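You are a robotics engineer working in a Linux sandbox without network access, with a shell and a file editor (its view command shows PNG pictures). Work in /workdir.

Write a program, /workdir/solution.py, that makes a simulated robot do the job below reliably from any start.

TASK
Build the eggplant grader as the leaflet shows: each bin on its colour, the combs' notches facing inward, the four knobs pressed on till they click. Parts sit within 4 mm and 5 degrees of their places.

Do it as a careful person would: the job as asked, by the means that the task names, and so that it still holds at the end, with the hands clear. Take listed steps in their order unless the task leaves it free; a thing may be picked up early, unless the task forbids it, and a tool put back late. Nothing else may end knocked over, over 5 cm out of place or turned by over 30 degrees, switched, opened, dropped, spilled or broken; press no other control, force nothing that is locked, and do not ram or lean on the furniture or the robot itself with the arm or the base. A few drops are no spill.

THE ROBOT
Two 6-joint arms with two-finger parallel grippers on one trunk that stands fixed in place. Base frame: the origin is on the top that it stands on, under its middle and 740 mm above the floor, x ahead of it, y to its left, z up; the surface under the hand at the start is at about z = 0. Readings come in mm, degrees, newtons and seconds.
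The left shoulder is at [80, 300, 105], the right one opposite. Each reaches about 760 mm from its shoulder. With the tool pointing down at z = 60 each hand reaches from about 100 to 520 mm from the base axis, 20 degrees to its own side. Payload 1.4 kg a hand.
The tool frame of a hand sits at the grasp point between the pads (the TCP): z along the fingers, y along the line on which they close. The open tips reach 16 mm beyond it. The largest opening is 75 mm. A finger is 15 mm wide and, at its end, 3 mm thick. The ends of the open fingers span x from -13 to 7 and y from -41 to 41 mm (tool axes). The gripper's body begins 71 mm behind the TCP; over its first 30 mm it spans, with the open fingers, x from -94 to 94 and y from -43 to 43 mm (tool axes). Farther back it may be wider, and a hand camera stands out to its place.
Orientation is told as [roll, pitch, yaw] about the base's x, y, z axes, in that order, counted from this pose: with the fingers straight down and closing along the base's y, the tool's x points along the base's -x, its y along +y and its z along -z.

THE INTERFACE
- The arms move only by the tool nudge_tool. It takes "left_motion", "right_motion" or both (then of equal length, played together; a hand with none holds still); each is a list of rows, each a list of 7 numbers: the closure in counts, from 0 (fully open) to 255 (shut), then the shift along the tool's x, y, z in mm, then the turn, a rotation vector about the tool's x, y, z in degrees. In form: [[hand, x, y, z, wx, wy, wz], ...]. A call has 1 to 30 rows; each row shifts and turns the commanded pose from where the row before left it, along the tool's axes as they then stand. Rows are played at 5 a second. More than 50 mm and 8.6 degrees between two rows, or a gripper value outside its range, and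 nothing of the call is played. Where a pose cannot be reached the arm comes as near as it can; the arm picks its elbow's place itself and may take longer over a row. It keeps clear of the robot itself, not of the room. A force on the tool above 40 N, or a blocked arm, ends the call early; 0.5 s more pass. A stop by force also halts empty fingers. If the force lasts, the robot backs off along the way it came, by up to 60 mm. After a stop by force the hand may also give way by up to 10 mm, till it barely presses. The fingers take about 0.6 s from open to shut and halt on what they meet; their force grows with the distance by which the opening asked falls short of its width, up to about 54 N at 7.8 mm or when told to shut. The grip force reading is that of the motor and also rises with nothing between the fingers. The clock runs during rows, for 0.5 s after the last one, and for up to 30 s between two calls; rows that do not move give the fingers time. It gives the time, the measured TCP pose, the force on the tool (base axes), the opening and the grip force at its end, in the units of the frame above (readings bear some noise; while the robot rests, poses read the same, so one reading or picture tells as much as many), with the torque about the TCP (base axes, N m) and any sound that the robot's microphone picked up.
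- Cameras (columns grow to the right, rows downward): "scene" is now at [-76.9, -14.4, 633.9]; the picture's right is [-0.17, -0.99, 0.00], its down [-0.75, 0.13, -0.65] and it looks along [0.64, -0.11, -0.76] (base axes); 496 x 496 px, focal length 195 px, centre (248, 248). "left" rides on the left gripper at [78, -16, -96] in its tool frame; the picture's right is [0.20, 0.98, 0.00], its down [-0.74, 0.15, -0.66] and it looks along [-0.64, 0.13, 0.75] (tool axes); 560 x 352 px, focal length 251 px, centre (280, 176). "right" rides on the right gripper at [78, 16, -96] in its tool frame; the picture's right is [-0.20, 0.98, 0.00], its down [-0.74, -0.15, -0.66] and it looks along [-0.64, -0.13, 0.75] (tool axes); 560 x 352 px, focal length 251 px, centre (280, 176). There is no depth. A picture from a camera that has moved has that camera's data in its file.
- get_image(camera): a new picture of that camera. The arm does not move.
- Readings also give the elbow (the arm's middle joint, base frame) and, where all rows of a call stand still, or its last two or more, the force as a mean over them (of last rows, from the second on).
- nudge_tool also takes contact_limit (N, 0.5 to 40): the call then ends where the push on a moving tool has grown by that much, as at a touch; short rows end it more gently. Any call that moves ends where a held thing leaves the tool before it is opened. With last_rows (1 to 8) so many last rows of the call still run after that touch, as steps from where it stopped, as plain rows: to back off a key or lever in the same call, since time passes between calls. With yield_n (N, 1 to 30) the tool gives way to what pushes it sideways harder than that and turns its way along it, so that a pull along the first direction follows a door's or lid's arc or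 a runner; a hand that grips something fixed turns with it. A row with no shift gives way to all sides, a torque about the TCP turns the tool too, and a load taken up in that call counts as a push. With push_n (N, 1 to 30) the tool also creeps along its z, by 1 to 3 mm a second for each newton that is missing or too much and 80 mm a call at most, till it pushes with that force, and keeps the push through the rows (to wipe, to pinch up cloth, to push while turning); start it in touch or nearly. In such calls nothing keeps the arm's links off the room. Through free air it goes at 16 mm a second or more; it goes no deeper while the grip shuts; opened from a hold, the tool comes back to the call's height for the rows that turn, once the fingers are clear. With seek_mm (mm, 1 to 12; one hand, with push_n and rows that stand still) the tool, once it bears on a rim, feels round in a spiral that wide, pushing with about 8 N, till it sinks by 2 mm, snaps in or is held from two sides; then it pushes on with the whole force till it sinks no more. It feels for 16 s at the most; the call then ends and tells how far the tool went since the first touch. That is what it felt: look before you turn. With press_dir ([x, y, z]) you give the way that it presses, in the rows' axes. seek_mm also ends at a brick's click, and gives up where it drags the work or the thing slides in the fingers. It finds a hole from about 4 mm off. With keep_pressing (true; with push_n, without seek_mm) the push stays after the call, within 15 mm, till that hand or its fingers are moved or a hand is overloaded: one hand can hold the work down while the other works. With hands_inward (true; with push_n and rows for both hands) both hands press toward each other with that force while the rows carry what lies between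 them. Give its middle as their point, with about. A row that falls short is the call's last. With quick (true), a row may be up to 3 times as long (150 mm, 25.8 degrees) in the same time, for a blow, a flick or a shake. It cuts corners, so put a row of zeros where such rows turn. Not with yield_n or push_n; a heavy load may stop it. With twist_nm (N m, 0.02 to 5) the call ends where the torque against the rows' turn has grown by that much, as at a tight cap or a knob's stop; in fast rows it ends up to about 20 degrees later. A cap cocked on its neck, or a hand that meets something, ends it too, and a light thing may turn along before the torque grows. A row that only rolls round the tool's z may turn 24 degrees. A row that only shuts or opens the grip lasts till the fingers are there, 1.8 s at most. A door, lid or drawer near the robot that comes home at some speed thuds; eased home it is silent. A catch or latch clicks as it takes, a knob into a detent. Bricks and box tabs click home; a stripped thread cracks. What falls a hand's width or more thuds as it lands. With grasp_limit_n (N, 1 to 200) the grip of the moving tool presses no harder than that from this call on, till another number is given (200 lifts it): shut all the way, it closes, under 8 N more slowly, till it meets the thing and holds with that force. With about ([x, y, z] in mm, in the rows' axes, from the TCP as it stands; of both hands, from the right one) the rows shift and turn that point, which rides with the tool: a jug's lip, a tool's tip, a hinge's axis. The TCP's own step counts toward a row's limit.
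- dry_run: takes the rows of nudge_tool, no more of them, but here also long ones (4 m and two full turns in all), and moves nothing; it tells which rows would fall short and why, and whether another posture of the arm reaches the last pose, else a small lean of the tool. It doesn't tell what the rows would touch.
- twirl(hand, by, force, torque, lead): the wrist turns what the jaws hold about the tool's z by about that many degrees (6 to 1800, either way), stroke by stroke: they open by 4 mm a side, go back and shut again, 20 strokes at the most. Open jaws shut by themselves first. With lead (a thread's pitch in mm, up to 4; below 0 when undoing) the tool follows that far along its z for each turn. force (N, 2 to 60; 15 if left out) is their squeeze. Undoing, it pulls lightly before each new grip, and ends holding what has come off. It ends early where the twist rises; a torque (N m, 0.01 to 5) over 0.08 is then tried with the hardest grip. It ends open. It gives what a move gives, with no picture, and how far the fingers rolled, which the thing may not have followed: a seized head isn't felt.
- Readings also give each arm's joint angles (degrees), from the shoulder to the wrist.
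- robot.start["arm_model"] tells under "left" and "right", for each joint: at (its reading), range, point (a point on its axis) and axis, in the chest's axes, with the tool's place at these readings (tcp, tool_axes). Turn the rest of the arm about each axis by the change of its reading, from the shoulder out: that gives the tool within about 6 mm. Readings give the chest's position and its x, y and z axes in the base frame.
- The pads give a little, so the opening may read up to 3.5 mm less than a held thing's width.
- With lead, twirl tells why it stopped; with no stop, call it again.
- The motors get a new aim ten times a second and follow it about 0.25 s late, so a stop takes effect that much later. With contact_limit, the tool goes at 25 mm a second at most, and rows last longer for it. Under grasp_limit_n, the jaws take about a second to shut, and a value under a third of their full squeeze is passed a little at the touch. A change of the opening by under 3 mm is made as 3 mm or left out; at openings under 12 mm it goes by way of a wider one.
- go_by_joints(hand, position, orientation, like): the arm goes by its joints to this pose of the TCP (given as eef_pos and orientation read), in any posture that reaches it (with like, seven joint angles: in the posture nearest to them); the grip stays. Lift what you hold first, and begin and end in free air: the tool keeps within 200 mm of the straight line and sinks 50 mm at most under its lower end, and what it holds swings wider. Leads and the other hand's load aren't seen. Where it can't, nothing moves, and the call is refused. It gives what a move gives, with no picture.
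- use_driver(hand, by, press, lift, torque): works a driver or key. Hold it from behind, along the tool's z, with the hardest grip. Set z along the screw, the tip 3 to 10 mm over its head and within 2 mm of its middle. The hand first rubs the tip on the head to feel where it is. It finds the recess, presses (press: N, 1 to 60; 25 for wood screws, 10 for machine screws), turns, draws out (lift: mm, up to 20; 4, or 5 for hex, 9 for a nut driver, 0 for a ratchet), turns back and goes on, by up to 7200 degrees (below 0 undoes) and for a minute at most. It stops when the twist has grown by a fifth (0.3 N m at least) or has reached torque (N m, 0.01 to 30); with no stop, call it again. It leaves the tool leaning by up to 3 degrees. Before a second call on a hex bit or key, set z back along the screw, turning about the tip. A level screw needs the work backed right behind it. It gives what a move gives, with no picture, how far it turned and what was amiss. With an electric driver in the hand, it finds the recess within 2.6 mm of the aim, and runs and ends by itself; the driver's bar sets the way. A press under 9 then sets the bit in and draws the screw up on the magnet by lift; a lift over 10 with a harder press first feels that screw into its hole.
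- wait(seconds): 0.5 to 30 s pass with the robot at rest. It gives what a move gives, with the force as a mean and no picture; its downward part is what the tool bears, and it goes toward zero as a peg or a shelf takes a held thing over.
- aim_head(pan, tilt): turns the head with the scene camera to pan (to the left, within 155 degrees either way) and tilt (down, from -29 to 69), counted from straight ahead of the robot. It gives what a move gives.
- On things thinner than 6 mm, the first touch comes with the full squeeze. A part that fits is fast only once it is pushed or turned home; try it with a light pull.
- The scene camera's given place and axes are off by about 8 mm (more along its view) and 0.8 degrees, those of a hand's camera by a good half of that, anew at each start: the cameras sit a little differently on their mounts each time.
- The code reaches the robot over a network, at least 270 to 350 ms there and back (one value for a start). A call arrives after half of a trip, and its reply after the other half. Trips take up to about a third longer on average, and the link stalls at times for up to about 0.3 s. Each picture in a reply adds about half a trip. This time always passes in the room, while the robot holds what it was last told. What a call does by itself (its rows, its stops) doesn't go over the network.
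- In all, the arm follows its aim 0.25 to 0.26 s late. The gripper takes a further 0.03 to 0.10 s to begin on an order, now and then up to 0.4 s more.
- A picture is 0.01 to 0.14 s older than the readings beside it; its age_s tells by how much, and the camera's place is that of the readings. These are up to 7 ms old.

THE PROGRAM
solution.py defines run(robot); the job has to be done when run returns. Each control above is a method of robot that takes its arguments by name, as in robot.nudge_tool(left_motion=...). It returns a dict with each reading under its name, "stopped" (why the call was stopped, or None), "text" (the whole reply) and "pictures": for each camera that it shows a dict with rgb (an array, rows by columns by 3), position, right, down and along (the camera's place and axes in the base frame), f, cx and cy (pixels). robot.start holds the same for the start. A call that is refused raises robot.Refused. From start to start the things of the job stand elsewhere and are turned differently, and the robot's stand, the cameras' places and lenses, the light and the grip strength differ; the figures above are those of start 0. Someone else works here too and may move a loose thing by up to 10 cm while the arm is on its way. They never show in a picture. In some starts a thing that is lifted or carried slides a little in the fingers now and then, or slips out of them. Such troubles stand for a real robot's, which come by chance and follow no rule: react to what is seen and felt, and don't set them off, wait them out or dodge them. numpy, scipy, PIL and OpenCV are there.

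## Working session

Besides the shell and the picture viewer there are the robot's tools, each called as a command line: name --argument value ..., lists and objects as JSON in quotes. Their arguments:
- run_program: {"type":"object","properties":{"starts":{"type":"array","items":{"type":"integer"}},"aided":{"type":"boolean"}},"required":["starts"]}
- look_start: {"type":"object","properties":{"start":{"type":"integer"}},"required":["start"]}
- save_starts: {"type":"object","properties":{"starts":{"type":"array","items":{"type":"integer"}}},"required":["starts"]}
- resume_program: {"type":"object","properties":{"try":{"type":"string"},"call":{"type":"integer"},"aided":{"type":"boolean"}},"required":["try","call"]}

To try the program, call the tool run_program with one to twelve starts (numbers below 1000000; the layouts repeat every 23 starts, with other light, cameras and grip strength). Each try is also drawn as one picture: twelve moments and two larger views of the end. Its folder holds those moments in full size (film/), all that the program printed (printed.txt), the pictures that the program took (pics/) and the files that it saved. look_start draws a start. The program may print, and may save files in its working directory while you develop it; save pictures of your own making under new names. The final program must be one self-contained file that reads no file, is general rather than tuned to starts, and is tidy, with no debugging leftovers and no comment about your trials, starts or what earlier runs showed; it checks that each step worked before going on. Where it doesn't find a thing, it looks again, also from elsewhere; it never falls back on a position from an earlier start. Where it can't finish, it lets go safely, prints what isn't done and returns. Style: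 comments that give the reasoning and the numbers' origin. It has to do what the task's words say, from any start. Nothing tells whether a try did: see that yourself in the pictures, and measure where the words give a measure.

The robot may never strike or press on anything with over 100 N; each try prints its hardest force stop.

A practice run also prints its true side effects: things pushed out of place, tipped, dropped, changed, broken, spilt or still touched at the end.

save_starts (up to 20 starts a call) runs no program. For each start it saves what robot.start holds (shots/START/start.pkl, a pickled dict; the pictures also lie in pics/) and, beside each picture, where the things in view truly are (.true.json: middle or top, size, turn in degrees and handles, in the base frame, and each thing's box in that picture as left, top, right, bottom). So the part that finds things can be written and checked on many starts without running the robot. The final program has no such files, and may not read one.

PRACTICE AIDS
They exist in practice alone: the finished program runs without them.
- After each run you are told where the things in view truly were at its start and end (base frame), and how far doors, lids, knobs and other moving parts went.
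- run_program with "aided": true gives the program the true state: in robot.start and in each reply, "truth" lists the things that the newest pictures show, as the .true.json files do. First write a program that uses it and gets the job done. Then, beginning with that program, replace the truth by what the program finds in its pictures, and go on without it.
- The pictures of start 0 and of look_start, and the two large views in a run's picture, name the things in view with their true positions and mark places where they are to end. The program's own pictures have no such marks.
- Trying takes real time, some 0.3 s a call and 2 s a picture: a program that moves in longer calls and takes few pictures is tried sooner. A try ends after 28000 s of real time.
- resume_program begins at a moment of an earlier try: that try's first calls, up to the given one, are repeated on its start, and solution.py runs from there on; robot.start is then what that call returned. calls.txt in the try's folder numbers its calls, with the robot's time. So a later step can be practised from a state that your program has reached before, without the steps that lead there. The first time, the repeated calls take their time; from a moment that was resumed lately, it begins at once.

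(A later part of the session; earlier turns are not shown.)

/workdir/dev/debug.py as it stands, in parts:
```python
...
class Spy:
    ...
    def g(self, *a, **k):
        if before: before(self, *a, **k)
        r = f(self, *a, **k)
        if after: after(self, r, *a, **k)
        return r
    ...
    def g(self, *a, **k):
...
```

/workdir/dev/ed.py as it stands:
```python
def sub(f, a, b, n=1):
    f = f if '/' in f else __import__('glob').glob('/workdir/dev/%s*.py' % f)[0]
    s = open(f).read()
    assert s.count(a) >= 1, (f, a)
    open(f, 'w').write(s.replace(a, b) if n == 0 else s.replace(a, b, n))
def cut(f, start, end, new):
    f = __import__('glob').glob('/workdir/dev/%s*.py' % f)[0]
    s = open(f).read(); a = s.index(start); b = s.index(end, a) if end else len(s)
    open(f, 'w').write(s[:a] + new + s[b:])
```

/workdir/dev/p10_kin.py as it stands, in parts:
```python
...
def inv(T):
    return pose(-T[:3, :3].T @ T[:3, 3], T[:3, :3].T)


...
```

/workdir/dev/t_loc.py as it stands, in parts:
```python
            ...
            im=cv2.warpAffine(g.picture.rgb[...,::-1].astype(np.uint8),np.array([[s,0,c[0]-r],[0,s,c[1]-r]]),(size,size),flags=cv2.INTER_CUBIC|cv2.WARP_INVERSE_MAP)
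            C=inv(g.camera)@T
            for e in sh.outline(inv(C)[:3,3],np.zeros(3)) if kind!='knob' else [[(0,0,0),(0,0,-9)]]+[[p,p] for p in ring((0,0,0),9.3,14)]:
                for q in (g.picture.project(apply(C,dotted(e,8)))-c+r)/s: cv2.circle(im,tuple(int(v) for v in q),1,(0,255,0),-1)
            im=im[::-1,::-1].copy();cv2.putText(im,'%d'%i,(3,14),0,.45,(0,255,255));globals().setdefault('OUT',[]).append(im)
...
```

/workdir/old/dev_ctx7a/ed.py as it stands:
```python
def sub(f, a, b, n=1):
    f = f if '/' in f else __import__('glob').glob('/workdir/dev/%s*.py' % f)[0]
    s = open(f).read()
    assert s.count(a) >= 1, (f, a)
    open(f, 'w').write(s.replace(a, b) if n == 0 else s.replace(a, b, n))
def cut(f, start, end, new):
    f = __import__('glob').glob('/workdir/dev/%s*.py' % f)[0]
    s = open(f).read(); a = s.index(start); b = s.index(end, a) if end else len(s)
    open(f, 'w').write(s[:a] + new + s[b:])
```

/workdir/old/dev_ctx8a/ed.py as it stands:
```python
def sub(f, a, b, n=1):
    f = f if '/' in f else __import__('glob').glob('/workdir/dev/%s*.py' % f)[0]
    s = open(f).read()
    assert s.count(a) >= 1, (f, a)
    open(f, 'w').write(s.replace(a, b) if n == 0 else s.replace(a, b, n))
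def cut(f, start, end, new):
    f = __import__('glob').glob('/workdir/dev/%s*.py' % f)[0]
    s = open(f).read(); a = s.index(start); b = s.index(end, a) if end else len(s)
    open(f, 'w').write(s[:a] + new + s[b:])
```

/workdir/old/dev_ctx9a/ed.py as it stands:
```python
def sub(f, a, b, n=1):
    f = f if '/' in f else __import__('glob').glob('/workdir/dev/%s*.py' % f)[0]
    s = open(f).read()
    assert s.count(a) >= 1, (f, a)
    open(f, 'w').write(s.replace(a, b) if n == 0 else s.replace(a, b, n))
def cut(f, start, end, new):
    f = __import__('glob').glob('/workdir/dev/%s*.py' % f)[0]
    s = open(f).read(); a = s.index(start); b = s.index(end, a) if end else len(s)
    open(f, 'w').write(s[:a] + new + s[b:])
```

View /workdir/v/a.png

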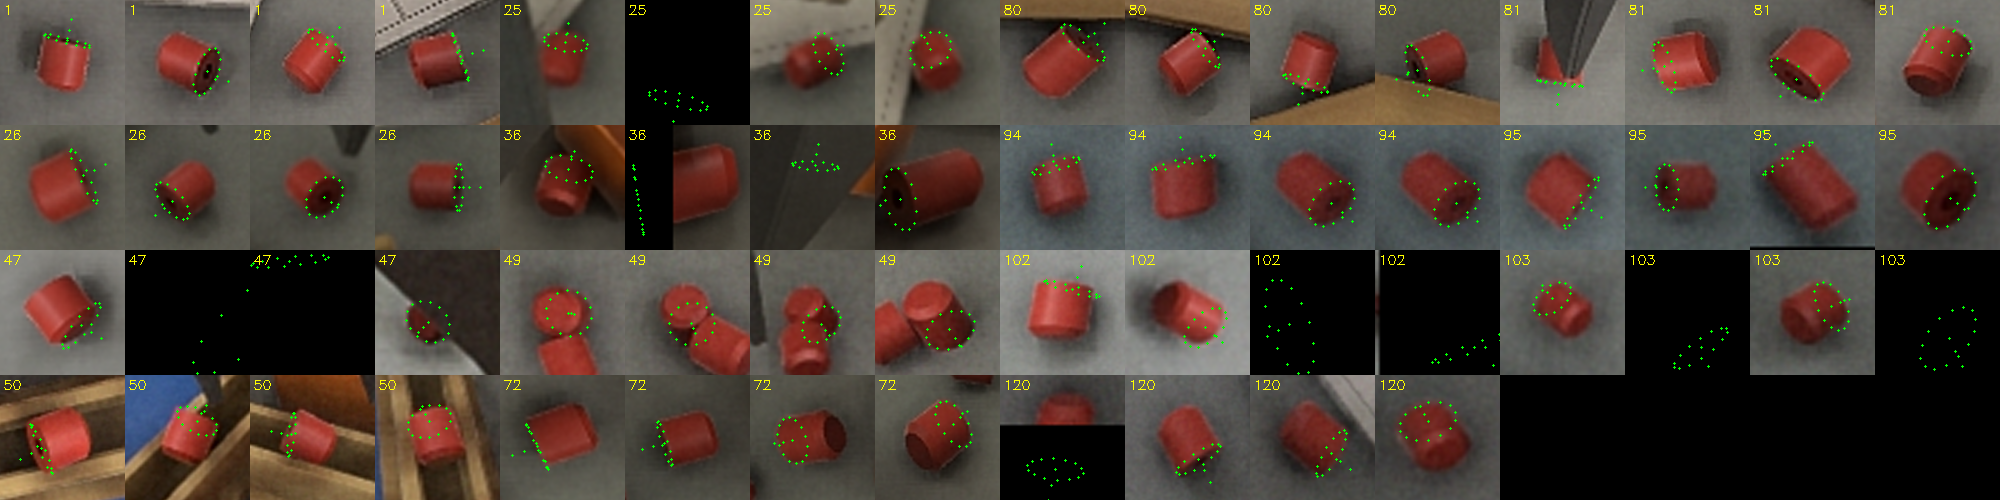

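```bash
cd /workdir && export OMP_NUM_THREADS=1; (python3 dev/t_loc.py bin > /tmp/o1 2>&1; python3 dev/t_loc.py comb >> /tmp/o1 2>&1 &  python3 dev/t_loc.py rod > /tmp/o2 2>&1; wait); cat /tmp/o1 /tmp/o2 | cut -c1-130 | sed 's/score //; s/27_//; s/  */ /g'
```

```text
8 0 4 0.46 [0.54 0.4 0.48 0.5 ] err [-2.58 -1. -0.53] tilt 0/0 yaw 88/88 3s
9 0 3 0.42 [0.55 0.4 0.38] err [-2.38 -1.15 -0.83] tilt 0/0 yaw 83/-98 2s
20 22 4 0.56 [0.6 0.55 0.64 0.55] err [ 1.19 -2.24 0.75] tilt 1/0 yaw -75/-75 3s
21 22 4 0.42 [0.53 0.45 0.39 0.43] err [ 1.44 -2.63 -1.43] tilt 0/0 yaw 96/-84 3s
31 25 4 0.56 [0.66 0.6 0.62 0.41] err [ 1.15 -2.86 -0.02] tilt 0/0 yaw 1/1 3s
32 25 4 0.31 [0.4 0.36 0.3 0.25] err [-0.72 -0.7 0.21] tilt 1/0 yaw -103/-103 3s
55 28 4 0.55 [0.6 0.58 0.61 0.47] err [-1.61 -1.72 0.73] tilt 0/0 yaw -87/-87 3s
56 28 4 0.52 [0.64 0.57 0.5 0.47] err [-1.69 -1.53 -0.11] tilt 0/0 yaw -87/-87 3s
67 29 4 0.53 [0.71 0.53 0.52 0.43] err [ 0.09 -3.94 0.07] tilt 0/0 yaw -82/-81 3s
68 29 4 0.44 [0.56 0.24 0.54 0.5 ] err [-0.13 -0.74 -1.12] tilt 0/0 yaw -105/77 3s
76 32 3 0.46 [0.52 0.69 0.19] err [ 1.32 -0.7 0.86] tilt 0/0 yaw -23/156 2s
77 32 3 0.57 [0.55 0.61 0.57] err [ 1.36 -3.95 0.66] tilt 0/0 yaw -62/117 2s
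88 34 4 0.41 [0.39 0.46 0.42 0.39] err [-1.51 -0.39 0.14] tilt 0/0 yaw 83/-97 3s
89 34 4 0.42 [0.51 0.42 0.47 0.37] err [-0.45 -0.88 -1.24] tilt 0/0 yaw 84/-97 3s
98 35 4 0.45 [0.68 0.55 0.37 0.31] err [ 0.19 -1.36 0.44] tilt 1/0 yaw -107/-106 3s
99 35 4 0.35 [0.44 0.31 0.49 0.43] err [ 1.03 -0.64 -1.44] tilt 1/0 yaw 96/-83 3s
109 38 4 0.50 [0.39 0.57 0.61 0.53] err [ 2.61 -3.13 -0.61] tilt 1/0 yaw -29/-29 3s
110 38 3 0.47 [0.65 0.35 0.46] err [ 1.76 -2.68 -0.5 ] tilt 0/0 yaw 79/-101 2s
125 43 4 0.44 [0.48 0.58 0.36 0.37] err [-0.06 -2.06 0.65] tilt 0/0 yaw 86/-95 3s
10 0 4 0.43 [0.53 0.58 0.4 0.35] err [ 2.83 2.21 -0.44] tilt 0/0 yaw -81/-81 4s
11 0 4 0.29 [0.27 0.29 0.08 0.71] err [ 8.77 -31.99 28.87] tilt 1/90 yaw -76/-36 3s
22 22 4 0.55 [0.68 0.67 0.42 0.59] err [-1.17 1.85 0.19] tilt 1/1 yaw -115/-115 3s
23 22 3 0.56 [0.55 0.85 0.57] err [-2.65 -0.92 -0.23] tilt 22/24 yaw -73/-73 3s
33 25 4 0.19 [0.2 0.2 0.2 0.2] err [-278.15 44.86 41.63] tilt 0/90 yaw 28/-138 3s
34 25 4 0.59 [0.75 0.73 0.65 0.46] err [0.86 0.72 0.63] tilt 1/2 yaw 89/-91 3s
57 28 3 0.48 [0.51 0.39 0.65] err [2.81 1.88 1.66] tilt 0/0 yaw -88/-88 2s
58 28 3 0.57 [0.76 0.39 0.68] err [-0.15 -0.45 0.05] tilt 0/0 yaw -87/-89 2s
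69 29 3 0.20 [0.2 0.2 0.2] err [-186.09 -330.36 47.37] tilt 0/102 yaw -69/85 2s
70 29 4 0.58 [0.62 0.66 0.74 0.55] err [ 0.8 -0.33 -0.13] tilt 0/0 yaw -88/-87 3s
78 32 3 0.47 [0.55 0.69 0.43] err [-0.71 1.25 2.39] tilt 10/10 yaw -80/-81 2s
79 32 3 0.28 [0.13 0.31 0.42] err [-2.38 -3.58 8.89] tilt 0/64 yaw -110/-119 2s
90 34 3 0.45 [0.71 0.44 0.46] err [1.38 1.39 0.44] tilt 10/10 yaw -97/-98 2s
91 34 4 0.57 [0.53 0.66 0.58 0.68] err [1.66 0.47 1.54] tilt 0/0 yaw -98/-98 3s
100 35 3 0.46 [0.54 0.42 0.59] err [0.14 0.18 0.62] tilt 0/0 yaw -86/-84 2s
101 35 4 0.34 [0.62 0.31 0.6 0.25] err [ 4.14 -0.24 -1.82] tilt 10/12 yaw -91/-90 3s
111 38 3 0.42 [0.59 0.49 0.34] err [-2.34 0.54 -0.84] tilt 0/0 yaw 110/-70 2s
112 38 4 0.56 [0.66 0.49 0.55 0.67] err [-4.64 -0.51 -0.05] tilt 0/0 yaw 109/-71 3s
116 41 3 0.56 [0.61 0.59 0.62] err [-0.6 0.58 0.91] tilt 1/0 yaw -95/-94 2s
117 41 3 0.28 [0.29 0.47 0.42] err [ 0.15 26.15 29.37] tilt 17/80 yaw -93/-90 2s
126 43 4 0.48 [0.59 0.5 0.44 0.54] err [0.8 0.47 0.71] tilt 0/0 yaw -83/-84 3s
127 43 3 0.29 [0.55 0.18 0.39] err [ 32.04 -23.12 54.52] tilt 5/90 yaw 88/83 2s
6 0 3 0.58 [0.6 0.64 0.62] err [ 0.71 -34.98 -2.42] tilt 90/91 yaw 174/166 3s
7 0 4 0.58 [0.68 0.51 0.78 0.57] err [38.37 -9.96 4.17] tilt 91/90 yaw 175/176 4s
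18 22 4 0.73 [0.62 0.69 0.86 0.9 ] err [-0.58 1.81 0.18] tilt 90/90 yaw -163/-163 4s
19 22 3 0.71 [0.75 0.95 0.58] err [-1.51 3.97 0.26] tilt 90/90 yaw 16/-163 3s
29 25 4 0.66 [0.83 0.6 0.66 0.63] err [1.32 2.52 1.51] tilt 89/90 yaw 176/176 4s
30 25 4 0.62 [0.74 0.57 0.54 0.75] err [-97.28 -99.87 -15.03] tilt 90/90 yaw -3/173 3s
53 28 4 0.64 [0.74 0.6 0.73 0.67] err [ 2.78 0.34 -0.37] tilt 90/90 yaw 7/7 3s
54 28 4 0.68 [0.61 0.78 0.83 0.7 ] err [-27.71 0.28 -1.39] tilt 90/90 yaw 8/7 3s
65 29 3 0.46 [0.61 0.55 0.38] err [0.91 6.51 6.12] tilt 90/90 yaw -16/166 3s
66 29 3 0.69 [0.68 0.62 0.91] err [-19.94 13.52 5.46] tilt 90/90 yaw 163/164 3s
75 32 3 0.32 [0.47 0.28 0.43] err [-0.25 7.22 3.35] tilt 87/90 yaw 154/-25 2s
86 34 4 0.68 [0.97 0.69 0.71 0.84] err [ 1.27 -0.77 0.79] tilt 102/79 yaw -39/152 3s
87 34 4 0.57 [0.62 0.58 0.56 0.7 ] err [ 7.69 68. 0.55] tilt 90/90 yaw -4/-5 3s
97 35 3 0.78 [0.85 0.98 0.64] err [ 2.08 -0.7 -1.03] tilt 90/89 yaw 175/-177 3s
107 38 3 0.66 [0.58 0.89 0.67] err [-2.1 3.39 1.69] tilt 90/90 yaw 157/157 3s
108 38 3 0.62 [0.71 0.58 0.73] err [-33.98 27.54 -1.03] tilt 90/91 yaw 157/149 3s
114 41 3 0.62 [0.72 0.66 0.61] err [1.57 1.92 0.68] tilt 90/90 yaw 166/167 2s
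115 41 4 0.69 [0.74 0.81 0.76 0.68] err [-0.43 2.03 0.12] tilt 89/91 yaw -20/-8 3s
123 43 4 0.56 [0.58 0.62 0.64 0.66] err [ 2.4 10.35 3.43] tilt 88/90 yaw 156/156 3s
124 43 4 0.68 [0.94 0.64 0.56 0.82] err [-1. 1.31 1.34] tilt 84/96 yaw -83/106 3s
```

```bash
cd /workdir && python3 - <<'E'
exec(open('/workdir/dev/ed.py').read())
sub('/workdir/dev/t_loc.py',"            C=inv(g.camera)@T\n","""            C=inv(g.camera)@T
            m=cv2.warpAffine((g.maps[...,2]<1).astype(np.uint8),np.array([[s,0,c[0]-r],[0,s,c[1]-r]]),(size,size),flags=cv2.WARP_INVERSE_MAP)>0;im[m,0]=255
""")
E
OMP_NUM_THREADS=1 SZ=400 python3 dev/t_loc.py rod 6 65 75 123 >/dev/null
```

```text
(no output)
```

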